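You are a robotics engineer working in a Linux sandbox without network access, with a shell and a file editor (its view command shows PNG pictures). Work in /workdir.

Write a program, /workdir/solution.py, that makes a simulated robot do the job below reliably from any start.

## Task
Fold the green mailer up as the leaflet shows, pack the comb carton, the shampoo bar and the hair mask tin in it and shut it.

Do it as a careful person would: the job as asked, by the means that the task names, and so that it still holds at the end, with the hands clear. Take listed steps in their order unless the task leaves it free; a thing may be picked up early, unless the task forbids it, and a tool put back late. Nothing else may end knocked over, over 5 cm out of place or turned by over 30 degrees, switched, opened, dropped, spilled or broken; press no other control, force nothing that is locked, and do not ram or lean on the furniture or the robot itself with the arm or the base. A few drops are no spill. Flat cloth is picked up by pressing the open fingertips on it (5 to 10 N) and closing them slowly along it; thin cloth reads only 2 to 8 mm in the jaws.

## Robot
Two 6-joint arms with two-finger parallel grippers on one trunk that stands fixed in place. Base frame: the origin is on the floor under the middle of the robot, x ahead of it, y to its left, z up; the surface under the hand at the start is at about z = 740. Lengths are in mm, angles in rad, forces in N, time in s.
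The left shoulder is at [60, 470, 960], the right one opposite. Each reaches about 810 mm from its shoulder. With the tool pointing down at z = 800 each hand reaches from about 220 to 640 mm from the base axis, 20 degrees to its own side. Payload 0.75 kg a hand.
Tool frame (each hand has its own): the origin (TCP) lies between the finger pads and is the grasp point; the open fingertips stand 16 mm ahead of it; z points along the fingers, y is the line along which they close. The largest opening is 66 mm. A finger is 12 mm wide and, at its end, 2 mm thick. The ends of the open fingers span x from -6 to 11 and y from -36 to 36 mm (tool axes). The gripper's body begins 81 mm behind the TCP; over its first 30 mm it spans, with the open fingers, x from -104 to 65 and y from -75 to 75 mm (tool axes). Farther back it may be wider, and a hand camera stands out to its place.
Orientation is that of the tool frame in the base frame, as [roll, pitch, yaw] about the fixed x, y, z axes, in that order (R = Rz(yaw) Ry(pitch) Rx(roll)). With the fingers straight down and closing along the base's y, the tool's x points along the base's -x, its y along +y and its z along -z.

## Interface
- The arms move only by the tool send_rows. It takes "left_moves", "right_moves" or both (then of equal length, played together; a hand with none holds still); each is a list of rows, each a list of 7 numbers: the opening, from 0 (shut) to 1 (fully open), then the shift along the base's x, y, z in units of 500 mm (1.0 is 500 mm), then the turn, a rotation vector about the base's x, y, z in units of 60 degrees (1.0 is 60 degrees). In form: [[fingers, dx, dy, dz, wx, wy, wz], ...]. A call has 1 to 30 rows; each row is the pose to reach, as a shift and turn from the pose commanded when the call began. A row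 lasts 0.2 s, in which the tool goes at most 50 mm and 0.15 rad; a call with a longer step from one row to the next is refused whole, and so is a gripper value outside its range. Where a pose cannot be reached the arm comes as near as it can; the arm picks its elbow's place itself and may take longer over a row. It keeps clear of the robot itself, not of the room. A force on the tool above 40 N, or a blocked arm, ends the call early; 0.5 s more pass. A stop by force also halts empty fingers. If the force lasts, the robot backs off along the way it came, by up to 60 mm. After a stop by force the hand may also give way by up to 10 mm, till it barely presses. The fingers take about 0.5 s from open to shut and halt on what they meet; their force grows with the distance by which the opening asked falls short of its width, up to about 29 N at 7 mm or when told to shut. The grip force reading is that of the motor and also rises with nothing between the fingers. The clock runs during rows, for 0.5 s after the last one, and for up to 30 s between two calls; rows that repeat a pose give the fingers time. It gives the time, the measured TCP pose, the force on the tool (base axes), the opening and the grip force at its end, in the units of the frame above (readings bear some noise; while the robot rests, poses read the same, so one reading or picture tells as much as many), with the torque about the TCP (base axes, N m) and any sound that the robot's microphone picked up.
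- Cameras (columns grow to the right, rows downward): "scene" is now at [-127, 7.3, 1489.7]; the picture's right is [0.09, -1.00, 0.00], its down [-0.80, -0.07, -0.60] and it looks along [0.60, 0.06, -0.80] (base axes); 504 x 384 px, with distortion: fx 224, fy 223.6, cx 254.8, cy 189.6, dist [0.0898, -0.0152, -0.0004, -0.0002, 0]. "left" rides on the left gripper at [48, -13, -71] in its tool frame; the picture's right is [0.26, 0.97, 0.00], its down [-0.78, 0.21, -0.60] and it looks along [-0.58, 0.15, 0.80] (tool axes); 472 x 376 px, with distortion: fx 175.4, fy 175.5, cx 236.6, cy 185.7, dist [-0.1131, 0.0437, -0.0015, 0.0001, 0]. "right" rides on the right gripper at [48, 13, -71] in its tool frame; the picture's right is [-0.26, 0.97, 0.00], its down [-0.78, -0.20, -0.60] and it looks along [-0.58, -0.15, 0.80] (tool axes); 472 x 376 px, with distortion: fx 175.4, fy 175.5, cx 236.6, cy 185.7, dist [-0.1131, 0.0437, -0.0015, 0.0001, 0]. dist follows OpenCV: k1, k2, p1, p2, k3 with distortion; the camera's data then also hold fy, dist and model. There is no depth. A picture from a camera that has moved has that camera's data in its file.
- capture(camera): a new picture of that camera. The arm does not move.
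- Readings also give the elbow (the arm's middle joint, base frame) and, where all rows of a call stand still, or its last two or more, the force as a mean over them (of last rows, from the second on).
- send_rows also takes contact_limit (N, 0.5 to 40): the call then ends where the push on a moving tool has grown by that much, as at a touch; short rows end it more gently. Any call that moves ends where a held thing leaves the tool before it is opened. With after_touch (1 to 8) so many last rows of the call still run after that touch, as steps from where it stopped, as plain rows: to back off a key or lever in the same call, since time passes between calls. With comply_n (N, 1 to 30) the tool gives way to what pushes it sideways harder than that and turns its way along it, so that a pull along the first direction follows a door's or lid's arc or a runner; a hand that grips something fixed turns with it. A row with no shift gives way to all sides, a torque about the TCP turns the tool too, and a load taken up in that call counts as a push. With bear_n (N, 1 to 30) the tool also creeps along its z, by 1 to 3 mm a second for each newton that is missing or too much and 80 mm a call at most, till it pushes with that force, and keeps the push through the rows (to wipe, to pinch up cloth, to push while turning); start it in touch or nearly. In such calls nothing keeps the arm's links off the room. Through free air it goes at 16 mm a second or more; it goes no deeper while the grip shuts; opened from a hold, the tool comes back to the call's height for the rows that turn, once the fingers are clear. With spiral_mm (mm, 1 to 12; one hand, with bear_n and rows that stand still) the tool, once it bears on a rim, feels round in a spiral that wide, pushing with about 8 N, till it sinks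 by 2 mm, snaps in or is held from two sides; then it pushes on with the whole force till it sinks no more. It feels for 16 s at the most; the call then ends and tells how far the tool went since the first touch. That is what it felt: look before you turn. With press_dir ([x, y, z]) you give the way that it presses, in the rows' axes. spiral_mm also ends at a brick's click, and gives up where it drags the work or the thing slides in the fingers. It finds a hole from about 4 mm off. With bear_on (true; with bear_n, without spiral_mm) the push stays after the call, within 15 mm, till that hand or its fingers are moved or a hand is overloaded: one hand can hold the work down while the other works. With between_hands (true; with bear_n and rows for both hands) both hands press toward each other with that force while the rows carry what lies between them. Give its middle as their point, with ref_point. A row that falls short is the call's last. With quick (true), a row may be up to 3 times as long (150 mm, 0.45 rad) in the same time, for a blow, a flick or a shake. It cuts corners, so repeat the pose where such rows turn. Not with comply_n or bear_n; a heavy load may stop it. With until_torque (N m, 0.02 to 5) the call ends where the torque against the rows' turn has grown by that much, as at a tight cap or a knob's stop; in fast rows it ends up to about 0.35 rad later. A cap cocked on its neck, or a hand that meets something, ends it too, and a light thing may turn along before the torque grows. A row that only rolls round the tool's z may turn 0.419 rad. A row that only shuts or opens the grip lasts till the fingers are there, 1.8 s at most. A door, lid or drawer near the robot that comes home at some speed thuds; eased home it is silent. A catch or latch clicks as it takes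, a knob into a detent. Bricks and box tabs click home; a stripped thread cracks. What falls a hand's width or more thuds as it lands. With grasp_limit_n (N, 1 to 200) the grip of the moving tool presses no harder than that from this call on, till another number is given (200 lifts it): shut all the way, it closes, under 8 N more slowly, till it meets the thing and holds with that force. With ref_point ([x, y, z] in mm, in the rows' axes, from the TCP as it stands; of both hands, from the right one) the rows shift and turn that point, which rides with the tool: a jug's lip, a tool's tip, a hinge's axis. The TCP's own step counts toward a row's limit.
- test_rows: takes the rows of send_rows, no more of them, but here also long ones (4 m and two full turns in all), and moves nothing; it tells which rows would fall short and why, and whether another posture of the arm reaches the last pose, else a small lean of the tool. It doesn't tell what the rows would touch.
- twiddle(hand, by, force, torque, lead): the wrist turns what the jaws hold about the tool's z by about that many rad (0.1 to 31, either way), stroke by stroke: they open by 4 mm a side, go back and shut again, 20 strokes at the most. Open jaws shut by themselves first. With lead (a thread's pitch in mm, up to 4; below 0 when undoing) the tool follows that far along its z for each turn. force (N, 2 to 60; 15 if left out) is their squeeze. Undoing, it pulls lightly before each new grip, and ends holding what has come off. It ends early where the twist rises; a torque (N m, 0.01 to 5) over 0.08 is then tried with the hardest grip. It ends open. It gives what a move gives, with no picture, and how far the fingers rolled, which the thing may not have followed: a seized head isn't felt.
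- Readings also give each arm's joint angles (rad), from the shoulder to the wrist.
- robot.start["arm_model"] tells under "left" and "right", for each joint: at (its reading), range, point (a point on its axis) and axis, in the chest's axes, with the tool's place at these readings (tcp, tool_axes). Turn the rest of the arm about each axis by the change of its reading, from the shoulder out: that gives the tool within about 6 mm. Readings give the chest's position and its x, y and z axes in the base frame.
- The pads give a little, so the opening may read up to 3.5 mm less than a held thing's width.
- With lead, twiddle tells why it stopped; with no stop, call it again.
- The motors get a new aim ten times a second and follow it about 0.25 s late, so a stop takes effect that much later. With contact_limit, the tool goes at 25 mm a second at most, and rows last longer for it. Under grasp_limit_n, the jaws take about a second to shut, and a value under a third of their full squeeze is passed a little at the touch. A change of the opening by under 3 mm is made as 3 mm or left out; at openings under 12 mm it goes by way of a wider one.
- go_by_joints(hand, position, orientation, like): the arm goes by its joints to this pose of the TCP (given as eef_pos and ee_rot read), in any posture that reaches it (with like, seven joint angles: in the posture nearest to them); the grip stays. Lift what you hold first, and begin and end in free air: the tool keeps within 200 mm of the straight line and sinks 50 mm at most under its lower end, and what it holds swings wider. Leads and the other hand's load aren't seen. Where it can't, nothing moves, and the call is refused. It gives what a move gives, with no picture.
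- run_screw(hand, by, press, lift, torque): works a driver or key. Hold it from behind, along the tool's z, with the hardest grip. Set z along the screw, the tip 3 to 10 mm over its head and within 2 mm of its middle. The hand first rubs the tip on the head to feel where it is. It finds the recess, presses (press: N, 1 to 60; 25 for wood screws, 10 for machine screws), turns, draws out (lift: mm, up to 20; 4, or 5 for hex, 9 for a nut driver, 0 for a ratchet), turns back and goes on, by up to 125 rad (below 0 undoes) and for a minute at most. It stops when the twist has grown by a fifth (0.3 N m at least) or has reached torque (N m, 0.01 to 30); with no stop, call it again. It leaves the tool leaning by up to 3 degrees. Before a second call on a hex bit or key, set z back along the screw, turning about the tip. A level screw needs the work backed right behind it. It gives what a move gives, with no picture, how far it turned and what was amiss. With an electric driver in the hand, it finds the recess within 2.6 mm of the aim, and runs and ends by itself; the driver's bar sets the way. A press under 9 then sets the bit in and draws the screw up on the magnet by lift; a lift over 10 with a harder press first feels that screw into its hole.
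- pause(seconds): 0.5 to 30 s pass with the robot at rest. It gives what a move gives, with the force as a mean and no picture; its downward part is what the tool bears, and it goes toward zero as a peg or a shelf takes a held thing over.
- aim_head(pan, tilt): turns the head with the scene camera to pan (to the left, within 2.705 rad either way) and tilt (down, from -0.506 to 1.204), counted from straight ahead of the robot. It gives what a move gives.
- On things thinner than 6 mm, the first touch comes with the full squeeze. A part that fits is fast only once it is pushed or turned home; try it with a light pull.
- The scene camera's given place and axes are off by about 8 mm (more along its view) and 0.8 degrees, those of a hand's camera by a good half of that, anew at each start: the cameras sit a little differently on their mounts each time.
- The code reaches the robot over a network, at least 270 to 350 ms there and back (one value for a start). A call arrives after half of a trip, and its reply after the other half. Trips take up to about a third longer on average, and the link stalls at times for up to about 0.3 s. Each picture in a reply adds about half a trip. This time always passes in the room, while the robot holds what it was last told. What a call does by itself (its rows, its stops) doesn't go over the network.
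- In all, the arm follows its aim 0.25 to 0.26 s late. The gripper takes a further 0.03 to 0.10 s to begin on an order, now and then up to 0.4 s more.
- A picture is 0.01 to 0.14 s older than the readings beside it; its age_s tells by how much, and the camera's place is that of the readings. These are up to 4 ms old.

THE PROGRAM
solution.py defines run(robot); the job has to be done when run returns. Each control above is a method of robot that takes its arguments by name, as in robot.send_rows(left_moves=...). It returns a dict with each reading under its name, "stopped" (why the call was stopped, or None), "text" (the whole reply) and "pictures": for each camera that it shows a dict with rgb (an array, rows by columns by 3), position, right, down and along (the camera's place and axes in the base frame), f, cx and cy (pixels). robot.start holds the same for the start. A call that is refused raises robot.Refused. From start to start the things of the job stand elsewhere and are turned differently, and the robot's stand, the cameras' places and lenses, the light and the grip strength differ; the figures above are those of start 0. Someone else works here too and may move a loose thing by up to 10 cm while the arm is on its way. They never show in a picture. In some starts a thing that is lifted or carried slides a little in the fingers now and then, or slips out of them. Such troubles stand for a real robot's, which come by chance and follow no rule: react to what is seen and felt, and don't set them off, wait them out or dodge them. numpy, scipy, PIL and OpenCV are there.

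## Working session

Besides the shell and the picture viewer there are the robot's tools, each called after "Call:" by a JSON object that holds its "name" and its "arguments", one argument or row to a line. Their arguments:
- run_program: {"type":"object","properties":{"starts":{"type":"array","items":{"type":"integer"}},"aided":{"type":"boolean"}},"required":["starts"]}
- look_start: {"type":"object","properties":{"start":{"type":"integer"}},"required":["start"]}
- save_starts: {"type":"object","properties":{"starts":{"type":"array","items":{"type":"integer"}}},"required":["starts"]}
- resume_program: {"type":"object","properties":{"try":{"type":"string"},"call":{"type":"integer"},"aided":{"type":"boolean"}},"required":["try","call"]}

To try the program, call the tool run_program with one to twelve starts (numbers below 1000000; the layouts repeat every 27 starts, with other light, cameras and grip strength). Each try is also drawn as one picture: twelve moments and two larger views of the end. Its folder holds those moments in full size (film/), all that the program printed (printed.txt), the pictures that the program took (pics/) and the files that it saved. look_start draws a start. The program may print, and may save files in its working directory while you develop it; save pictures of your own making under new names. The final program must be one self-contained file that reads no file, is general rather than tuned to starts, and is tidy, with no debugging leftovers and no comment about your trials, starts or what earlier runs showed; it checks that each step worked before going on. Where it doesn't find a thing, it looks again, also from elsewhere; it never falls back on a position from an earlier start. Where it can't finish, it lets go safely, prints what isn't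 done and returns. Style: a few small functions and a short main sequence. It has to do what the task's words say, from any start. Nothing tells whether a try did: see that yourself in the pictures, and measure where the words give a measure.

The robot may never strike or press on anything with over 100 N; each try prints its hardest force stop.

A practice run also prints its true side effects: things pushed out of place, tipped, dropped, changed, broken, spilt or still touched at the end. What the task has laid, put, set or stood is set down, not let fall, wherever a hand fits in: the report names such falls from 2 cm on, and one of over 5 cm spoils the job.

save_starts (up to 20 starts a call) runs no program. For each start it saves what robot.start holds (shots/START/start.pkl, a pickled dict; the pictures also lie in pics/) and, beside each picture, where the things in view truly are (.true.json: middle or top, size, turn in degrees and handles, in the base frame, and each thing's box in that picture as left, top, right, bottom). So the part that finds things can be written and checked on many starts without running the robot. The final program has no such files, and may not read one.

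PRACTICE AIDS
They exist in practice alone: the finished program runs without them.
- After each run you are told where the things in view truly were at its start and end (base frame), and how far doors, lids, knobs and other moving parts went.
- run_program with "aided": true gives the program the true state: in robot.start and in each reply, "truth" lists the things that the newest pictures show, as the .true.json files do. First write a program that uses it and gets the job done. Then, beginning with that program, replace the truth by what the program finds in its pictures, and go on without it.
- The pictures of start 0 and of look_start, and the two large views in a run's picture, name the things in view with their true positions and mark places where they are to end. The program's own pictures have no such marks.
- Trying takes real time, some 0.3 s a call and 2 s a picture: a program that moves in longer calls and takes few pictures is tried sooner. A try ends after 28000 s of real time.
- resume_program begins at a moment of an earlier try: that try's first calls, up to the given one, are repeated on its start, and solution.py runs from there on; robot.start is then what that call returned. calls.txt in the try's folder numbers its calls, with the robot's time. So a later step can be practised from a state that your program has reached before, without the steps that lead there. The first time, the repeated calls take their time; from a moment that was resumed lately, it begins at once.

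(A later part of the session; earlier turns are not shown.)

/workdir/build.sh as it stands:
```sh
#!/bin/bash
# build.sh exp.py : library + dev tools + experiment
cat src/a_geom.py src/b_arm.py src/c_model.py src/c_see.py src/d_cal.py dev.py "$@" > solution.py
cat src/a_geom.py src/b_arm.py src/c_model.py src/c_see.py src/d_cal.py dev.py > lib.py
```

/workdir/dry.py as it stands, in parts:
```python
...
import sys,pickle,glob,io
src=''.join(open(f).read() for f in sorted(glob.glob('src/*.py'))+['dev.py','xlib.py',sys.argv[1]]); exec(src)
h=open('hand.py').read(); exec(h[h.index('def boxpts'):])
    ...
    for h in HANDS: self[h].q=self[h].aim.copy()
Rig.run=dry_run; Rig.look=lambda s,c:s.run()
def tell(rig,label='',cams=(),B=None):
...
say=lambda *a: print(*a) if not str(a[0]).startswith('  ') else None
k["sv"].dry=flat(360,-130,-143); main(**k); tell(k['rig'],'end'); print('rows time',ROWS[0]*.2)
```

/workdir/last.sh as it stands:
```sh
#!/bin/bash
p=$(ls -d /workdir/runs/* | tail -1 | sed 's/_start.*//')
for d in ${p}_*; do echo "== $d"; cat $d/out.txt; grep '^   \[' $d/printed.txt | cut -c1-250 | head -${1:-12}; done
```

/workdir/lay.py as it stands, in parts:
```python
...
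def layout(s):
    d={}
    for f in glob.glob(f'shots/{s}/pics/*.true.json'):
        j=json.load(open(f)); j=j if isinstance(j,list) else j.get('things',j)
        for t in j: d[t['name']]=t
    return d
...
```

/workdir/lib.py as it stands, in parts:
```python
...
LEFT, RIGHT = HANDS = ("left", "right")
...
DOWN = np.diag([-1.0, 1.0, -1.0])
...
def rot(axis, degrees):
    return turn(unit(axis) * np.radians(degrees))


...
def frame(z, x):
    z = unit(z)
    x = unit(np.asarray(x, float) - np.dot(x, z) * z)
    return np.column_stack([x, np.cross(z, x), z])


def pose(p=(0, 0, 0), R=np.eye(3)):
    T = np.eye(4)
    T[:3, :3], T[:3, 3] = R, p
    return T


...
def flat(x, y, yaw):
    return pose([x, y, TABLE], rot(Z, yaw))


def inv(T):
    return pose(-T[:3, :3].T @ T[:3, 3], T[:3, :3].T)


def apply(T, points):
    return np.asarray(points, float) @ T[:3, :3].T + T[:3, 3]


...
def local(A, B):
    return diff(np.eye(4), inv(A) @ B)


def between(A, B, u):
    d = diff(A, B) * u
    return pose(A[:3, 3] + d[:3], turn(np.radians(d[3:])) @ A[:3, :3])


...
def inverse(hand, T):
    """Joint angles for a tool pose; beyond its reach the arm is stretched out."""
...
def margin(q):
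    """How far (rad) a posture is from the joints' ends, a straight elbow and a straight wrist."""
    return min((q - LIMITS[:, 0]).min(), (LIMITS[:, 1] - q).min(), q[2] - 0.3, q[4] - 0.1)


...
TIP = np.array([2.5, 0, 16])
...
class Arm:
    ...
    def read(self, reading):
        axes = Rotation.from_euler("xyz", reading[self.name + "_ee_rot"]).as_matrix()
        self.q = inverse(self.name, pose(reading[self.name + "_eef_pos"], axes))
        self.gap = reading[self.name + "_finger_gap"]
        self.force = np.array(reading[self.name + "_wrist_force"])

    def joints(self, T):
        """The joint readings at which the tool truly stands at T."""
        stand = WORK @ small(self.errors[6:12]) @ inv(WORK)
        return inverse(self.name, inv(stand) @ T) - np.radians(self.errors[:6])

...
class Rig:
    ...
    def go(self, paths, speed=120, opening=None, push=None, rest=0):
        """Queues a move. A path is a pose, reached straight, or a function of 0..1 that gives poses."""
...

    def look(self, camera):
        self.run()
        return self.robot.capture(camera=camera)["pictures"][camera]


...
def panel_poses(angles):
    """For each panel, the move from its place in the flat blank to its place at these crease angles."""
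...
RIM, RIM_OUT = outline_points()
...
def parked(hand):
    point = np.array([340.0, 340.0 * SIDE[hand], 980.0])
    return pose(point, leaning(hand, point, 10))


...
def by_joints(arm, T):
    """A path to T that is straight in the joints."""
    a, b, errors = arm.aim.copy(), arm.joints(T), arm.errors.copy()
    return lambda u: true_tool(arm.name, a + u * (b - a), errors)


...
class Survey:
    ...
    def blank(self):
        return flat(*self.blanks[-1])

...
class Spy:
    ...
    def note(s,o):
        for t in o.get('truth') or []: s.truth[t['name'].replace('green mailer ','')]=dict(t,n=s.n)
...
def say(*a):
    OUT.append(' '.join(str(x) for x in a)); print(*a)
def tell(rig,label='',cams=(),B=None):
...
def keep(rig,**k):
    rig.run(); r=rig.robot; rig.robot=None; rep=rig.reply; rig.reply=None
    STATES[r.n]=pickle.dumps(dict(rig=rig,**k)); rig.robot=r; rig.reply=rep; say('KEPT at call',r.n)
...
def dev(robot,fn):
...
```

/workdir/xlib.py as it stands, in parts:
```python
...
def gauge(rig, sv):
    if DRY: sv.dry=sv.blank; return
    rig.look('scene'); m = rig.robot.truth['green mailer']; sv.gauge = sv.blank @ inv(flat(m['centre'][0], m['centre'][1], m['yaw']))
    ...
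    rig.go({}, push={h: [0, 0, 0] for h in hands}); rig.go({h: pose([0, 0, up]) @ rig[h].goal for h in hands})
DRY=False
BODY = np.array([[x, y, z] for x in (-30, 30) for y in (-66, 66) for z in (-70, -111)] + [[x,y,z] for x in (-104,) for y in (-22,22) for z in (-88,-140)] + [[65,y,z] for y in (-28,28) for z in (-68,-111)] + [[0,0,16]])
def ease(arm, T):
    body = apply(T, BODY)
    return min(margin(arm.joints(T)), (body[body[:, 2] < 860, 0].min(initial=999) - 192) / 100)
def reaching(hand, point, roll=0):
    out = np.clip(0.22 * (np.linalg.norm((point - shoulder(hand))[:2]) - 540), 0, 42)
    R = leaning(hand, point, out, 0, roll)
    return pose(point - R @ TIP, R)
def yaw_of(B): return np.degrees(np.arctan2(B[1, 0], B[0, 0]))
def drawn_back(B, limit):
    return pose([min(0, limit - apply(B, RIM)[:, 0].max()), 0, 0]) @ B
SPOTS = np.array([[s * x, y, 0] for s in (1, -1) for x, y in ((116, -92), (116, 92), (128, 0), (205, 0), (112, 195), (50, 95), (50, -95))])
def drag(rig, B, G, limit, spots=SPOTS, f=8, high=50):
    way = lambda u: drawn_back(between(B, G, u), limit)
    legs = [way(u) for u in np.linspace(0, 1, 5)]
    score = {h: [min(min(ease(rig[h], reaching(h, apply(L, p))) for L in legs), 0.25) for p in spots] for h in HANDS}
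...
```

```bash
cd /workdir; cat > src/e_fold.py <<'EOF'


# ----------------------------------------------------------------- folding

STATION_FRONT = flat(360, -130, -145)


def axes(lean, toward, roll=0):
    """Tool axes: the fingers point down and, by lean degrees, towards a compass direction."""
    return rot(Z, toward) @ rot(Y, -lean) @ DOWN @ rot(Z, roll)


def tip_at(point, R, tip=TIP):
    return pose(np.array(point, float) - R @ tip, R)


def lower_tip(R, opening):
    return TIP - np.sign(R[2, 1]) * (opening / 2 + 1) * Y


def mix(a, b, u):
    return a + (b - a) * u


class Job:
    def __init__(self, rig, box):
        self.rig, self.box, self.angles = rig, box, {}

    def on(self, name, angles):
        """The pose of a panel, with some creases at other angles than they have."""
        return self.box @ panel_poses({**self.angles, **angles})[name]

    def travel(self, hand, T, opening):
        self.rig.go({hand: by_joints(self.rig[hand], T)}, speed=200, opening={hand: opening})
        self.rig.settle(hand)

    def park(self, hand):
        self.rig.go({hand: by_joints(self.rig[hand], parked(hand))}, speed=200)

    def back_off(self, hand, distance=50, opening=None):
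        arm = self.rig[hand]
        self.rig.go({}, opening={hand: arm.opening if opening is None else opening}, push={hand: [0, 0, 0]}, rest=1)
        self.rig.go({hand: arm.goal @ pose([0, 0, -distance])})

    def hold_floor(self, hand, x, y, R, force=17):
        self.travel(hand, self.box @ tip_at([x, y, 85], R), 0)
        self.rig.go({hand: self.box @ tip_at([x, y, 2], R)})
        self.rig.go({}, push={hand: [0, 0, -force]}, rest=1)

    def peel_ear(self):
        """One fingertip presses beside the right back ear's crease, the other lifts its edge by friction."""
        rig, ear = self.rig, "right back ear"
        grip = lambda angle, z, shift: pose([0, 0, z]) @ self.on(ear, {ear: angle}) @ tip_at(
            [146.5 - shift, 88, 0], axes(2.9, 180, -90), TIP + 30 * Y)
        top = max(a for a in range(25, 51, 5) if a == 25 or margin(rig[RIGHT].joints(grip(a, 6, 0))) > 0.06)
        self.travel(RIGHT, grip(-1.5, 25, 0), 60)
        rig.go({RIGHT: grip(-1.5, -1, 0)}, speed=40)
        rig.go({}, push={RIGHT: [0, 0, -11]}, rest=1)
        self.note("down")
        rig.go({RIGHT: lambda u: grip(mix(-1.5, 2, u), -2, 2 * u)}, speed=4, opening={RIGHT: 40})
        rig.go({RIGHT: lambda u: grip(mix(2, top, u), -2, 2.5)}, speed=60)
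        rig.run(grasp_limit_n=7)
        self.note("peeled %d" % top, RIGHT)
        rig.go({RIGHT: grip(top, 6, 2.5)}, opening={RIGHT: rig[RIGHT].gap + 6}, push={RIGHT: [0, 0, 0]}, rest=1)
        rig.go({RIGHT: grip(top / 2, 55, 0)})
        rig.run(grasp_limit_n=200)

    def ear_grip(self, angle, radius=37):
        ear = "right back ear"
        return self.on(ear, {ear: angle}) @ tip_at([90 + radius, 88, 1.5], axes(90, 180, -90))

    def pinch_ear(self):
        rig, R = self.rig, axes(50, 180, -90)
        low = lambda x, z: self.box @ tip_at([x, 88, z], R, lower_tip(R, 26))
        self.travel(RIGHT, low(152, 30), 26)
        rig.go({RIGHT: low(150, 5)}, speed=60)
        rig.go({RIGHT: low(129, 5)}, speed=40)
        self.note("under", RIGHT)
        rig.go({RIGHT: self.ear_grip(40)}, speed=20, opening={RIGHT: 0}, rest=2)
        self.note("pinched", RIGHT)
        rig.go({RIGHT: lambda u: self.ear_grip(mix(40, 90, u))})
        self.angles["right back ear"] = 90

    def carry(self, hand, goal, limit=None, lift=4):
        """Slides the held mailer over the table."""
        grip, start = inv(self.box) @ self.rig[hand].goal, self.box
        def way(u):
            box = between(start, goal, u)
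            back = min(0, limit - apply(box, RIM)[:, 0].max()) if limit else 0
            return pose([back, 0, lift * min(1, 8 * u, 8 - 8 * u)]) @ box @ grip
        self.rig.go({hand: way}, speed=70)
        self.box = way(1) @ inv(grip)
EOF
python3 - <<'EOF'
s=open('src/b_arm.py').read()
s=s.replace('''    def look(self, camera):''','''    def settle(self, hand):
        """Lets a free hand come to rest, so that its next move is led from where it truly is."""
        self.go({}, rest=1)
        self.run()
        self[hand].aim = self[hand].q.copy()

    def look(self, camera):''')
open('src/b_arm.py','w').write(s)
s=open('dev.py').read()
s+='''
DRY=False
def _note(self,label,*cams):
    tell(self.rig,label,cams,self.box)
def _locate(self,*cams):
    if DRY: return
    for c in cams or ('scene',): self.rig.look(c)
    m=self.rig.robot.truth['green mailer']; B=self.gauge@flat(m['centre'][0],m['centre'][1],m['yaw'])
    say('   moved',local(self.box,B)[[0,1,5]]); self.box=B
def newjob(rig,sv):
    j=Job(rig,sv.blank)
    if not DRY:
        rig.look('scene'); m=rig.robot.truth['green mailer']; j.gauge=sv.blank@inv(flat(m['centre'][0],m['centre'][1],m['yaw']))
    return j
Job.note=_note; Job.locate=_locate
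'''
open('dev.py','w').write(s)
open('build.sh','w').write('''#!/bin/bash
cat src/*.py dev.py "$@" > solution.py
cat src/*.py dev.py > lib.py
''')
s=open('dry.py').read()
s=s.replace("+['dev.py','xlib.py',sys.argv[1]]","+['dev.py',sys.argv[1]]").replace('k["sv"].dry=flat(360,-130,-143); main(**k)','main(**k)').replace("Rig.run=dry_run;","Rig.run=dry_run;")
open('dry.py','w').write(s)
open('go.sh','w').write('''#!/bin/bash
# go.sh exp RUN CALL
python3 dry.py $1.py $2 $3 && ./build.sh $1.py && python3 res.py $2 $3
''')
EOF
chmod +x go.sh; sed -i "/^exec(open('xlib.py')/d" hand.py
cat > e19.py <<'EOF'
def main(rig,sv):
    j=newjob(rig,sv)
    j.peel_ear(); j.note('off',RIGHT); j.locate()
    j.pinch_ear(); j.note('upright','scene')
    j.carry(RIGHT,STATION_FRONT,640); j.note('carried'); j.locate()
    keep(rig,j=j)
    G=rig[RIGHT].goal; P=j.box@pose([90,88,0])
    rig.go({RIGHT:P@pose([0,0,45],rot(X,-8))@inv(P)@G}); j.note('lifted','scene',RIGHT)
    say({k:(v['centre'],v.get('tilt')) for k,v in rig.robot.truth.items() if 'front' in k or k in('lid','green mailer')}) if not DRY else 0
    keep(rig,j=j)
def run(robot): dev(robot,main)
EOF
python3 - <<'EOF'
from lib import *
exec(open('src/e_fold.py').read())
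print(axes(2.9,180,-90).round(2)); print(axes(50,180,-90).round(2))
EOF
./go.sh e19 011 32
```

```text
[[ 0.   1.  -0.1]
 [ 1.  -0.   0. ]
 [-0.  -0.1 -1. ]]
[[ 0.   0.6 -0.8]
 [ 1.  -0.   0. ]
 [-0.  -0.8 -0.6]]
   12s peeled 50 {'r.margin': 6}
   14s off {'r.margin': 8}
   29s under {'r.low': 23}Traceback (most recent call last):
  File "/workdir/dry.py", line 26, in <module>
    main(**k); tell(k['rig'],'end'); print('rows time',ROWS[0]*.2)
    ~~~~^^^^^
  File "<string>", line 727, in main
  File "<string>", line 642, in pinch_ear
  File "<string>", line 250, in go
Failed: the right hand cannot reach [ 411. -180.  794.]
```

```bash
cd /workdir; ./build.sh e19.py; python3 - <<'EOF'
from lib import *
from lay import layout
import io
for roll in (-90,90):
  print('roll',roll)
  for B in (flat(345,-78,-98),flat(300,-250,-60),flat(390,-250,-125),STATION_FRONT):
    j=Job(None,B); ear='right back ear'
    print(B[:2,3],[np.degrees(inverse(RIGHT,j.on(ear,{ear:a})@tip_at([127,88,1.5],axes(90,180,roll))))[3:].round().astype(int).tolist() for a in (40,60,90,125)])
print(layout(3))
EOF
```

```text
roll -90
[345. -78.] [[91, 44, 124], [53, 31, 169], [0, 53, -133], [-19, 100, -121]]
[ 300. -250.] [[44, 76, 127], [33, 60, 140], [0, 46, 177], [-39, 60, -137]]
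[ 390. -250.] [[102, 47, 103], [72, 26, 147], [0, 42, -129], [-16, 83, -112]]
[ 360. -130.] [[-173, 55, 91], [-164, 10, 79], [0, 40, -87], [1, 88, -88]]
roll 90
[345. -78.] [[90, 44, -55], [52, 32, -10], [0, 54, 47], [-19, 101, 58]]
[ 300. -250.] [[44, 76, -52], [33, 61, -40], [0, 47, -3], [-39, 61, 42]]
[ 390. -250.] [[101, 47, -76], [71, 26, -32], [0, 42, 50], [-16, 83, 68]]
[ 360. -130.] [[-175, 55, -89], [-168, 10, -99], [0, 40, 93], [1, 88, 91]]
{'green mailer': {'name': 'green mailer', 'centre': [343.0, -100.0, 741.0], 'size': [186.0, 118.0, 3.0], 'yaw': -106.0, 'tilt': 0, 'foot_top_z': [740.0, 743.0], 'box': [-183, -167, 107, 104]}, 'comb carton': {'name': 'comb carton', 'centre': [564.0, 165.0, 748.0], 'size': [110.0, 42.0, 16.0], 'yaw': 141.0, 'tilt': 0, 'foot_top_z': [740.0, 756.0], 'box': [165, 156, 206, 191]}, 'green mailer inside': {'name': 'green mailer inside', 'top': [347.0, -101.0, 743.0], 'size': [142.0, 91.0], 'yaw': -106.0}, 'shampoo bar': {'name': 'shampoo bar', 'centre': [304.0, 251.0, 750.0], 'size': [72.0, 48.0, 20.0], 'yaw': -176.0, 'tilt': 0, 'foot_top_z': [740.0, 760.0], 'box': [224, 45, 258, 94]}, 'hair mask tin': {'name': 'hair mask tin', 'centre': [441.0, 270.0, 749.0], 'size': [56.0, 56.0, 18.0], 'yaw': -106.0, 'tilt': 0, 'foot_top_z': [740.0, 758.0], 'box': [222, 127, 246, 151]}, 'green mailer front wall': {'name': 'green mailer front wall', 'centre': [253.0, -73.0, 741.0], 'moves': 'turns', 'axis': [0.28, 0.96, 0.0], 'pivot': [286.0, -83.0, 741.0], 'now': 0.0, 'shut_open': [90.0, 0.0], 'box': [-197, -193, 110, 41]}, 'green mailer back wall': {'name': 'green mailer back wall', 'centre': [434.0, -126.0, 741.0], 'moves': 'turns', 'axis': [-0.28, -0.96, 0.0], 'pivot': [400.0, -116.0, 741.0], 'now': -0.0, 'shut_open': [90.0, 0.0], 'box': [-39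, 34, 102, 132]}, 'green mailer left outer wall': {'name': 'green mailer left outer wall', 'centre': [379.0, 24.0, 741.0], 'moves': 'turns', 'axis': [0.96, -0.28, 0.0], 'pivot': [369.0, -10.0, 741.0], 'now': -0.0, 'shut_open': [90.0, 0.0], 'box': [101, 42, 148, 122]}, 'green mailer left front ear': {'name': 'green mailer left front ear', 'centre': [286.0, 38.0, 741.0], 'handles': [[296.0, 57.0, 741.0]], 'moves': 'turns', 'axis': [0.96, -0.28, 0.0], 'pivot': [277.0, 13.0, 741.0], 'now': -0.0, 'shut_open': [90.0, 0.0], 'box': [101, -16, 142, 56]}, 'green mailer left back ear': {'name': 'green mailer left back ear', 'centre': [465.0, -14.0, 741.0], 'handles': [[467.0, 7.0, 741.0]], 'moves': 'turns', 'axis': [0.96, -0.28, 0.0], 'pivot': [460.0, -40.0, 741.0], 'now': 0.0, 'shut_open': [90.0, 0.0], 'box': [98, 104, 127, 133]}, 'green mailer right outer wall': {'name': 'green mailer right outer wall', 'centre': [307.0, -223.0, 741.0], 'moves': 'turns', 'axis': [-0.96, 0.28, 0.0], 'pivot': [317.0, -189.0, 741.0], 'now': -0.0, 'shut_open': [90.0, 0.0], 'box': [-294, -239, -43, 32]}, 'green mailer left wall top': {'name': 'green mailer left wall top', 'centre': [390.0, 62.0, 741.0], 'moves': 'turns', 'axis': [0.96, -0.28, 0.0], 'pivot': [389.0, 58.0, 741.0], 'now': 0.0, 'shut_open': [90.0, 0.0], 'box': [135, 67, 151, 120]}, 'green mailer right front ear': {'name': 'green mailer right front ear', 'centre': [221.0, -185.0, 741.0], 'handles': [[219.0, -206.0, 741.0]], 'moves': 'turns', 'axis': [-0.96, 0.28, 0.0], 'pivot': [226.0, -159.0, 741.0], 'now': -0.0, 'shut_open': [90.0, 0.0], 'box': [-233, -210, -178, -167]}, 'green mailer right back ear': {'name': 'green mailer right back ear', 'centre': [400.0, -237.0, 741.0], 'handles': [[390.0, -256.0, 741.0]], 'moves': 'turns', 'axis': [-0.96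, 0.28, 0.0], 'pivot': [409.0, -213.0, 741.0], 'now': 0.0, 'shut_open': [90.0, 0.0], 'box': [-140, -15, -14, 82]}, 'green mailer right wall top': {'name': 'green mailer right wall top', 'centre': [296.0, -261.0, 741.0], 'moves': 'turns', 'axis': [-0.96, 0.28, 0.0], 'pivot': [297.0, -257.0, 741.0], 'now': 0.0, 'shut_open': [90.0, 0.0]}, 'green mailer left inner wall': {'name': 'green mailer left inner wall', 'centre': [401.0, 98.0, 741.0], 'handles': [[408.0, 124.0, 741.0]], 'moves': 'turns', 'axis': [0.96, -0.28, 0.0], 'pivot': [391.0, 65.0, 741.0], 'now': 0.0, 'shut_open': [90.0, 0.0], 'box': [138, 68, 183, 130]}}
```

```bash
cd /workdir; sed -i 's/axes(2.9, 180, -90), TIP + 30 \* Y/axes(2.9, 180, 90), TIP - 30 * Y/; s/axes(90, 180, -90)/axes(90, 180, 90)/; s/axes(50, 180, -90)/axes(50, 180, 90)/' src/e_fold.py; ./go.sh e19 011 32
```

```text
    8s peeled 50 {'r.margin': 5}
    9s off {'r.margin': 7}
   15s under {'r.low': 23}
rows time 20.6
/workdir/runs/011_start9
```

Call:
{"name": "resume_program", "arguments": {
  "try": "runs/011_start9",
  "call": 32,
  "aided": true
}}

```text
start 9: the program ran to its end; ended at 114 s after 20 calls; force stops 0; side effects: order box right back ear is still touched; order box right inner is still touched; picture: runs/035_start9/film.png
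truly, at the start (base frame, mm): green mailer middle [345.0, -78.0, 741.0], turned -98.0 degrees; comb carton middle [568.0, 249.0, 748.0], turned 157.0 degrees; green mailer inside top [349.0, -79.0, 743.0], turned -98.0 degrees; shampoo bar middle [431.0, 246.0, 750.0], turned 174.0 degrees; hair mask tin middle [485.0, 117.0, 749.0], turned -18.0 degrees; green mailer left inner wall middle [374.0, 126.0, 741.0], turned to 0.0 degrees (shut 90.0, open 0.0); green mailer front wall middle [252.0, -65.0, 741.0], turned to 0.0 degrees (shut 90.0, open 0.0); green mailer back wall middle [439.0, -91.0, 741.0], turned to -0.0 degrees (shut 90.0, open 0.0); green mailer right outer wall middle [327.0, -206.0, 741.0], turned to -0.0 degrees (shut 90.0, open 0.0); green mailer left wall top middle [368.0, 88.0, 741.0], turned to 0.0 degrees (shut 90.0, open 0.0); green mailer right front ear middle [237.0, -180.0, 741.0], turned to -0.0 degrees (shut 90.0, open 0.0); green mailer right back ear middle [421.0, -206.0, 741.0], turned to 0.0 degrees (shut 90.0, open 0.0); green mailer right wall top middle [322.0, -244.0, 741.0], turned to 0.0 degrees (shut 90.0, open 0.0); green mailer left outer wall middle [363.0, 50.0, 741.0], turned to -0.0 degrees (shut 90.0, open 0.0); green mailer left front ear middle [269.0, 50.0, 741.0], turned to -0.0 degrees (shut 90.0, open 0.0); green mailer left back ear middle [453.0, 24.0, 741.0], turned to 0.0 degrees (shut 90.0, open 0.0)
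truly, at the end (base frame, mm): green mailer middle [365.0, -129.0, 789.0], turned -144.0 degrees; comb carton middle [568.0, 249.0, 748.0], turned 157.0 degrees; green mailer inside top [367.0, -132.0, 790.0], turned -144.0 degrees; shampoo bar middle [431.0, 246.0, 750.0], turned 174.0 degrees; hair mask tin middle [523.0, 109.0, 749.0], turned 9.0 degrees; green mailer right back ear middle [350.0, -260.0, 814.0], turned to 87.1 degrees (shut 90.0, open 0.0); green mailer back wall middle [421.0, -205.0, 784.0], turned to -7.8 degrees (shut 90.0, open 0.0); green mailer right lid wing middle [387.0, -344.0, 777.0], turned to 0.1 degrees (shut 90.0, open 0.0); green mailer right outer wall middle [262.0, -205.0, 787.0], turned to -12.8 degrees (shut 90.0, open 0.0); green mailer right wall top middle [231.0, -228.0, 780.0], turned to -3.2 degrees (shut 90.0, open 0.0); green mailer lid middle [475.0, -279.0, 771.0], turned to 0.4 degrees (shut 90.0, open 0.0); green mailer right inner wall middle [201.0, -250.0, 770.0], turned to -2.3 degrees (shut 90.0, open 0.0); green mailer right front ear middle [216.0, -123.0, 794.0], turned to 0.0 degrees (shut 90.0, open 0.0); green mailer tuck flap middle [527.0, -351.0, 760.0], turned to -0.0 degrees (shut 90.0, open 0.0); green mailer left back ear middle [513.0, -135.0, 779.0], turned to 1.1 degrees (shut 90.0, open 0.0); green mailer front wall middle [309.0, -53.0, 789.0], turned to 0.1 degrees (shut 90.0, open 0.0)
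truly, parts that move: green mailer left inner wall turns from 90 (shut) to 0 (open) degrees: 0 at the start, 0 to 0 on the way, 0 at the end; green mailer front wall turns from 90 (shut) to 0 (open) degrees: 0 at the start, 0 to 0.1 on the way, 0.1 at the end; green mailer back wall turns from 90 (shut) to 0 (open) degrees: -0 at the start, -7.8 to 0.2 on the way, -7.8 at the end; green mailer right outer wall turns from 90 (shut) to 0 (open) degrees: -0 at the start, -12.8 to 0.1 on the way, -12.8 at the end; green mailer left wall top turns from 90 (shut) to 0 (open) degrees: 0 at the start, 0 to 0 on the way, 0 at the end; green mailer right front ear turns from 90 (shut) to 0 (open) degrees: -0 at the start, -0 to -0 on the way, 0 at the end; green mailer right back ear turns from 90 (shut) to 0 (open) degrees: 0 at the start, 0 to 88.9 on the way, 87.1 at the end; green mailer right wall top turns from 90 (shut) to 0 (open) degrees: 0 at the start, -3.2 to 0 on the way, -3.2 at the end
```

```bash
cd /workdir; ./last.sh
```

```text
== /workdir/runs/035_start9
[35 84s] down box[345, -78, 741] -98 t0 |  | r [117  87   1] e[ 1 -1  1] F[ 1  1 17] g59
[37 90s] peeled 50 box[347, -76, 742] -98 t0 | rbe50 | r [106  89  24] e[1 1 6] F[-14 -18  23] g48
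[39 93s] off box[347, -75, 742] -98 t0 | rbe21 | r [113  88  68] e[-1  0  0] F[12 15 -5] g54
   moved [-3.2  1.6  0. ]
[43 101s] under box[347, -75, 742] -98 t0 | rbe21 | r [120  89  16] e[0 1 0] F[-8 -5  6] g26
[45 103s] pinched box[344, -77, 742] -97 t0 | rbe39 | r [118  87  24] e[ 0  0 -1] F[  9   2 -11] g2
[47 107s] upright box[346, -75, 743] -98 t1 | rbe88 | r [91 88 38] e[1 0 0] F[-10 -10   2] g2
[48 110s] carried box[365, -128, 743] -144 t1 | lbe1 rbe88 | r [90 88 39] e[0 0 0] F[11  7 -6] g2
   moved [ 0.1 -2.2  0.8]
KEPT at call 49
[52 112s] lifted box[365, -129, 789] -144 t3 | B-7 lbe1 rbe87 RO-12 RT-3 RI-2 | r [91 95 81] e[ 0  0 -2] F[ -1   0 -12] g2
{'green mailer': ([365.0, -129.0, 789.0], 3), 'right front ear': ([216.0, -123.0, 794.0], None), 'left front ear': ([269.0, 50.0, 741.0], None), 'lid': ([475.0, -279.0, 771.0], None), 'front wall': ([309.0, -53.0, 789.0], None)}
KEPT at call 52
```

```bash
cd /workdir; cat >> src/e_fold.py <<'EOF'

    def tilt(self, hand, point, axis, degrees, grip):
        """Tips the held mailer about a line of its own frame."""
        self.rig.go({hand: self.box @ pose(point, rot(axis, degrees)) @ pose(-np.array(point, float)) @ grip}, speed=50)

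    def raise_front_wall(self):
        rig, R, x = self.rig, axes(50, 55, -90), -35
        grip = inv(self.box) @ rig[RIGHT].goal
        rig.go({RIGHT: self.ear_grip(120)}, rest=3)
        rig.go({RIGHT: self.box @ grip})
        low = lambda y, z: self.box @ tip_at([x, y, z], R, lower_tip(R, 40))
        self.travel(LEFT, low(-150, 35), 40)
        self.tilt(RIGHT, [0, 300, 0], X, -3.2, grip)
        rig.go({LEFT: low(-148, 4)}, speed=60)
        self.note("lifted", "scene", LEFT)
        rig.go({LEFT: low(-117, 4)}, speed=50)
        self.tilt(RIGHT, [0, 300, 0], X, 0, grip)
        self.back_off(RIGHT, 45, 24)
        self.note("under", "scene", LEFT)
        self.hold_floor(RIGHT, 35, 25, axes(22, -135, 90))
        self.note("held", "scene", LEFT)
        arc = lambda angle, opening: self.box @ tip_at(
            apply(panel_poses({"front": angle})["front"], [x, -117, -1]), R, lower_tip(R, opening))
        rig.go({LEFT: lambda u: arc(mix(5, 70, u), 40)}, speed=70)
        rig.go({LEFT: arc(75, 22)}, opening={LEFT: 22})
        self.note("75", LEFT)
        rig.go({LEFT: lambda u: arc(mix(75, 162, u), 22)}, speed=70, rest=15)
        self.note("162", LEFT)
        rig.go({LEFT: lambda u: arc(mix(162, 80, u), 22)}, speed=100)
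        self.back_off(LEFT, 40)
EOF
cat > e20.py <<'EOF'
def main(rig,j):
    j.raise_front_wall(); j.back_off(RIGHT,90); j.note('off','scene',LEFT); j.locate()
    keep(rig,j=j)
def run(robot): dev(robot,main)
EOF
./go.sh e20 035 49
```

```text
rows time 22.0
/workdir/runs/035_start9
```

```bash
cd /workdir; ls; ls src; wc -l src/*.py dev.py; cat go.sh; cat build.sh; cat last.sh; cat e20.py
```

```text
an4.py
build.sh
cal.pkl
cal1.py
cal2.pkl
cal2.py
cam.py
chk.py
dev.py
dev0.py
dry.py
e1.py
e10.py
e11.py
e12.py
e13.py
e14.py
e15.py
e16.py
e17.py
e18.py
e19.py
e2.py
e20.py
e3.py
e4.py
e5.py
e6.py
e7.py
e8.py
e9.py
go.sh
hand.py
jt.py
kin.py
last.sh
lay.py
lf.py
lg.py
lib.py
m1.py
m2.py
m3.py
mont.py
pics
res.py
runs
shots
solution.py
src
start0
tpl.pkl
tpl0.py
v
xlib.py
xlib0.py
a_geom.py
b_arm.py
c_model.py
c_see.py
d_cal.py
e_fold.py
  132 src/a_geom.py
  165 src/b_arm.py
   39 src/c_model.py
  123 src/c_see.py
  102 src/d_cal.py
  122 src/e_fold.py
   70 dev.py
  753 total
#!/bin/bash
# go.sh exp RUN CALL
python3 dry.py $1.py $2 $3 && ./build.sh $1.py && python3 res.py $2 $3
#!/bin/bash
cat src/*.py dev.py "$@" > solution.py
cat src/*.py dev.py > lib.py
#!/bin/bash
p=$(ls -d /workdir/runs/* | tail -1 | sed 's/_start.*//')
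for d in ${p}_*; do echo "== $d"; cat $d/out.txt; grep '^   \[' $d/printed.txt | cut -c1-250 | head -${1:-12}; done
def main(rig,j):
    j.raise_front_wall(); j.back_off(RIGHT,90); j.note('off','scene',LEFT); j.locate()
    keep(rig,j=j)
def run(robot): dev(robot,main)
```

```bash
cd /workdir; cat src/a_geom.py src/b_arm.py src/c_model.py
```

```text
import cv2
import numpy as np
from scipy.ndimage import map_coordinates
from scipy.spatial.transform import Rotation

# ---------------------------------------------------------------- geometry

X, Y, Z = np.eye(3)
LEFT, RIGHT = HANDS = ("left", "right")
SIDE = {LEFT: 1, RIGHT: -1}
TABLE = 740.0
DOWN = np.diag([-1.0, 1.0, -1.0])


class Failed(Exception):
    """A step did not work and cannot be made good."""


def unit(v):
    v = np.asarray(v, float)
    return v / np.linalg.norm(v)


def turn(vector):
    return cv2.Rodrigues(np.asarray(vector, float))[0]


def rot(axis, degrees):
    return turn(unit(axis) * np.radians(degrees))


def turn_vector(R):
    return Rotation.from_matrix(R).as_rotvec()


def frame(z, x):
    z = unit(z)
    x = unit(np.asarray(x, float) - np.dot(x, z) * z)
    return np.column_stack([x, np.cross(z, x), z])


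def pose(p=(0, 0, 0), R=np.eye(3)):
    T = np.eye(4)
    T[:3, :3], T[:3, 3] = R, p
    return T


def small(v):
    """The pose of a shift (mm) and a turn vector (degrees)."""
    return pose(v[:3], turn(np.radians(v[3:])))


def flat(x, y, yaw):
    return pose([x, y, TABLE], rot(Z, yaw))


def inv(T):
    return pose(-T[:3, :3].T @ T[:3, 3], T[:3, :3].T)


def apply(T, points):
    return np.asarray(points, float) @ T[:3, :3].T + T[:3, 3]


def diff(A, B):
    """Shift (mm) and turn (degrees) from A to B, in their common axes."""
    return np.r_[B[:3, 3] - A[:3, 3], np.degrees(turn_vector(B[:3, :3] @ A[:3, :3].T))]


def local(A, B):
    return diff(np.eye(4), inv(A) @ B)


def between(A, B, u):
    d = diff(A, B) * u
    return pose(A[:3, 3] + d[:3], turn(np.radians(d[3:])) @ A[:3, :3])


def sin(degrees):
    return np.sin(np.radians(degrees))


def cos(degrees):
    return np.cos(np.radians(degrees))


def descend(residuals, x, rounds):
    """Gauss-Newton; after the first rounds, residuals far over 3 count less."""
    for i in range(rounds):
        r = residuals(x)
        J = np.column_stack([(residuals(x + e) - r) / 1e-3 for e in np.eye(len(x)) * 1e-3])
        w = 1 / np.hypot(1, r / 3) if i > 1 else np.ones(len(r))
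        x = x - np.linalg.solve(J.T @ (J * w[:, None]), J.T @ (w * r))
    return x


# -------------------------------------------------------------- kinematics

LIMITS = np.array([[-3.054, 3.054], [-1.815, 1.222], [0.035, 3.107],
                   [-3.054, 3.054], [-1.833, 2.199], [-3.054, 3.054]])
LINKS = np.array([[0, 0, 0], [59.6, 0, 300], [0, 0, 200], [0, 0, 100], [0, 0, 104.7], [0, 0, 95]])


def shoulder(hand):
    return np.array([60.0, 470.0 * SIDE[hand], 960.0])


def forward(hand, q):
    roll, p, R = -SIDE[hand] * Z, shoulder(hand), np.eye(3)
    for axis, angle, link in zip((roll, Y, Y, roll, Y, roll), q, LINKS):
        R = R @ turn(axis * angle)
        p = p + R @ link
    return pose(p, R)


def inverse(hand, T):
    """Joint angles for a tool pose; beyond its reach the arm is stretched out."""
    w = T[:3, 3] - 199.7 * T[:3, 2] - shoulder(hand)
    a, b, bend = np.hypot(59.6, 300), 300.0, np.arctan2(59.6, 300)
    d = min(np.linalg.norm(w), a + b - 1e-6)
    pan = np.arctan2(w[1], w[0])
    lift = np.arctan2(np.hypot(*w[:2]), w[2]) - np.arccos((a * a + d * d - b * b) / (2 * a * d)) - bend
    elbow = np.pi - np.arccos((a * a + b * b - d * d) / (2 * a * b)) + bend
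    M = (turn(Z * pan) @ turn(Y * (lift + elbow))).T @ T[:3, :3]
    s = -SIDE[hand]
    return np.array([s * pan, lift, elbow, s * np.arctan2(M[1, 2], M[0, 2]),
                     np.arccos(np.clip(M[2, 2], -1, 1)), s * np.arctan2(M[2, 1], -M[2, 0])])


def margin(q):
    """How far (rad) a posture is from the joints' ends, a straight elbow and a straight wrist."""
    return min((q - LIMITS[:, 0]).min(), (LIMITS[:, 1] - q).min(), q[2] - 0.3, q[4] - 0.1)


# ------------------------------------------------------------------ motion

CAMERA = {h: pose([48, -13 * s, -71], frame([-0.576, 0.153 * s, 0.803], [0.256 * s, 0.967, 0]))
          for h, s in SIDE.items()}
ERROR_SPREAD = np.array([1, 1, 1, 4, 2, 3] + [6] * 3 + [0.5] * 3 + [3] * 3 + [0.3] * 3, float)
OPEN = 66.0
STIFFNESS = np.degrees([4500, 4500, 4500, 2000, 2000, 2000])
TIP = np.array([2.5, 0, 16])
WORK = pose([330, 0, TABLE])


def true_tool(hand, q, errors):
    """Where the tool truly is at read joint angles, given the joint and stand errors."""
    return WORK @ small(errors[6:12]) @ inv(WORK) @ forward(hand, q + np.radians(errors[:6]))


def true_camera(hand, q, errors):
    return true_tool(hand, q, errors) @ CAMERA[hand] @ small(errors[12:])


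def sag_and_friction(q):
    """By how much (rad) each joint hangs behind its command, and how wide its dead band is."""
    elbow = 306 * np.sin(q[1] + 0.196)
    load = 0.0078 * elbow + 0.0123 * (elbow + 300 * np.sin(q[1] + q[2]))
    return (np.radians([0, 0.19 * load, 0.27, 0, 0, 0]),
            np.radians([0.15, 0.35 + 0.11 * load, 0.42, 0.15, 0.22, 0.22]))


class Arm:
    """One arm: its calibration, where it is meant to be, and what it was last told."""

    def __init__(self, name, reading):
        self.name = name
        self.errors = np.zeros(18)
        self.read(reading)
        self.aim = self.q.copy()
        self.sent = forward(name, self.q)
        self.trim = np.zeros(6)
        self.opening = OPEN
        self.push = np.zeros(3)

    def read(self, reading):
        axes = Rotation.from_euler("xyz", reading[self.name + "_ee_rot"]).as_matrix()
        self.q = inverse(self.name, pose(reading[self.name + "_eef_pos"], axes))
        self.gap = reading[self.name + "_finger_gap"]
        self.force = np.array(reading[self.name + "_wrist_force"])

    def joints(self, T):
        """The joint readings at which the tool truly stands at T."""
        stand = WORK @ small(self.errors[6:12]) @ inv(WORK)
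        return inverse(self.name, inv(stand) @ T) - np.radians(self.errors[:6])

    @property
    def tool(self):
        return true_tool(self.name, self.q, self.errors)

    @property
    def goal(self):
        return true_tool(self.name, self.aim, self.errors)

    def give(self, q, push):
        """By how much the joints have to be led for the fingertips to push with a force."""
        if not push.any():
            return np.zeros(6)
        tips = np.array([apply(forward(self.name, q + e), TIP) for e in np.eye(7, 6) * 1e-4])
        return (tips[:6] - tips[6]) / 1e-4 @ push / STIFFNESS

    def commands(self, start, rows):
        """Poses to command for queued rows: each joint is led by its sag, its friction and the push."""
        at, lead, poses = start, np.zeros(6), []
        for q, _, push in rows:
            sag, friction = sag_and_friction(q)
            q = q + self.give(q, push)
            moving = abs(q - at) > 0.0012
            lead, at = np.where(moving, np.sign(q - at), lead), np.where(moving, q, at)
            poses.append(forward(self.name, q - sag + self.trim + lead * friction))
        return poses


class Rig:
    """Both arms. Moves are queued as true tool poses and sent together."""

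    def __init__(self, robot):
        self.robot = robot
        self.arms = {h: Arm(h, robot.start) for h in HANDS}
        self.queue, self.origin = [], None
        self.heard = ""

    def __getitem__(self, hand):
        return self.arms[hand]

    def take(self, reply):
        self.reply = reply
        for arm in self.arms.values():
            arm.read(reply)

    def home(self, hand, T):
        """Goes to a pose by the joints, which also tells exactly what is commanded."""
        self.run()
        arm = self[hand]
        self.take(self.robot.go_by_joints(hand=hand, position=T[:3, 3].tolist(),
                                          orientation=Rotation.from_matrix(T[:3, :3]).as_euler("xyz").tolist()))
        arm.sent, arm.aim = T, arm.q.copy()

    def go(self, paths, speed=120, opening=None, push=None, rest=0):
        """Queues a move. A path is a pose, reached straight, or a function of 0..1 that gives poses."""
        if not self.queue:
            self.origin = {h: self[h].aim + self[h].give(self[h].aim, self[h].push) for h in HANDS}
        tracks, cost = {}, np.zeros(24)
        for hand, path in paths.items():
            if not callable(path):
                path = lambda u, A=self[hand].goal, B=path: between(A, B, u)
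            poses = [self[hand].goal] + [path(u) for u in np.arange(1, 25) / 24]
            track = np.array([self[hand].aim] + [self[hand].joints(T) for T in poses[1:]])
            if min(map(margin, track[1:])) < 0.02 or abs(np.diff(track, axis=0)).max() > 1:
                raise Failed(f"the {hand} hand cannot reach {poses[-1][:3, 3].round()}")
            steps = np.array([diff(A, B) for A, B in zip(poses, poses[1:])])
            cost = np.max([cost, np.linalg.norm(steps[:, :3], axis=1) / (0.2 * speed),
                           np.linalg.norm(steps[:, 3:], axis=1) / min(5.0, 0.08 * speed),
                           abs(np.diff(track, axis=0)).max(1) / 0.2], axis=0)
            tracks[hand] = track
        for hand, width in (opening or {}).items():
            self[hand].opening = width
        for hand, force in (push or {}).items():
            self[hand].push = np.array(force, float)
        time = np.r_[0, np.cumsum(cost + 1e-6)]
        for t in np.linspace(0, time[-1], int(time[-1]) + 2)[1:].tolist() + [time[-1]] * rest:
            for hand, track in tracks.items():
                self[hand].aim = np.array([np.interp(t, time, joint) for joint in track.T])
            self.queue.append({h: (self[h].aim, self[h].opening, self[h].push) for h in HANDS})

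    def run(self, **options):
        """Sends what is queued."""
        queue, self.queue = self.queue, []
        if not queue:
            return
        poses = {h: [self[h].sent] + self[h].commands(self.origin[h], [row[h] for row in queue]) for h in HANDS}
        rows = []
        for i, row in enumerate(queue):
            steps = np.array([diff(poses[h][i], poses[h][i + 1]) for h in HANDS]).reshape(2, 2, 3)
            parts = int((np.linalg.norm(steps, axis=2) / [48, 8]).max()) + 1
            rows += [{h: (row[h][1], between(poses[h][i], poses[h][i + 1], (k + 1) / parts)) for h in HANDS}
                     for k in range(parts)]
        for i in range(0, len(rows), 30):
            moves = {}
            for hand, arm in self.arms.items():
                part = [row[hand] for row in rows[i:i + 30]]
                moves[hand + "_moves"] = [[width / OPEN, *diff(arm.sent, T) / [500, 500, 500, 60, 60, 60]]
                                          for width, T in part]
                arm.sent = part[-1][1]
            self.take(self.robot.send_rows(**moves, **options))
            if self.reply["stopped"] or "short by" in self.reply["text"]:
                raise Failed(self.reply["stopped"] or "short")

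    def settle(self, hand):
        """Lets a free hand come to rest, so that its next move is led from where it truly is."""
        self.go({}, rest=1)
        self.run()
        self[hand].aim = self[hand].q.copy()

    def look(self, camera):
        self.run()
        return self.robot.capture(camera=camera)["pictures"][camera]


# ------------------------------------------------------------ mailer model
# The mailer's own frame: origin under the middle of its floor, x to its right, y to its lid.

def mirrored(half):
    return half + [(-x, y) for x, y in half[::-1]]


def panel_table():
    """name: (parent, point of the crease, direction in which the panel lies from it, outline)."""
    table = {
        "floor": (None, (0, 0), (0, 1), mirrored([(93, -59), (93, 59)])),
        "front": ("floor", (0, -59), (0, -1), mirrored([(10, -130), (90, -130), (90, -59)])),
        "back": ("floor", (0, 59), (0, 1), mirrored([(90, 59), (90, 130)])),
        "lid": ("back", (0, 130), (0, 1), mirrored([(82, 130), (82, 245)])),
        "tuck": ("lid", (0, 245), (0, 1), mirrored([(76, 245), (76, 290), (73.6, 299), (67, 305.6), (58, 308)]))}
    ear = [(90, 62.5), (143, 62.5), (143, 111), (118, 126.5), (90, 128)]
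    for side, s in (("right", 1), ("left", -1)):
        for name, parent, outline in (
                ("front ear", "front", [(x, -y) for x, y in ear[::-1]]), ("back ear", "back", ear),
                ("outer", "floor", [(93, -60.5), (164, -60.5), (164, 60.5), (93, 60.5)]),
                ("top", side + " outer", [(164, -57), (171, -57), (171, 57), (164, 57)]),
                ("inner", side + " top", [(171, -55), (241, -55), (241, 55), (171, 55)]),
                ("wing", "lid", [(82, 133), (96, 136), (108, 142), (125, 157), (143, 180), (143, 215), (82, 237)])):
            table[f"{side} {name}"] = (parent, (s * outline[0][0], 0), (s, 0), [(s * x, y) for x, y in outline[::s]])
    return table


PANELS = panel_table()


def panel_poses(angles):
    """For each panel, the move from its place in the flat blank to its place at these crease angles."""
    poses = {None: np.eye(4)}
    for name, (parent, point, way, _) in PANELS.items():
        crease = pose([*point, 1.5])
        poses[name] = poses[parent] @ crease @ pose(R=rot([way[1], -way[0], 0], angles.get(name, 0))) @ inv(crease)
    return poses
```

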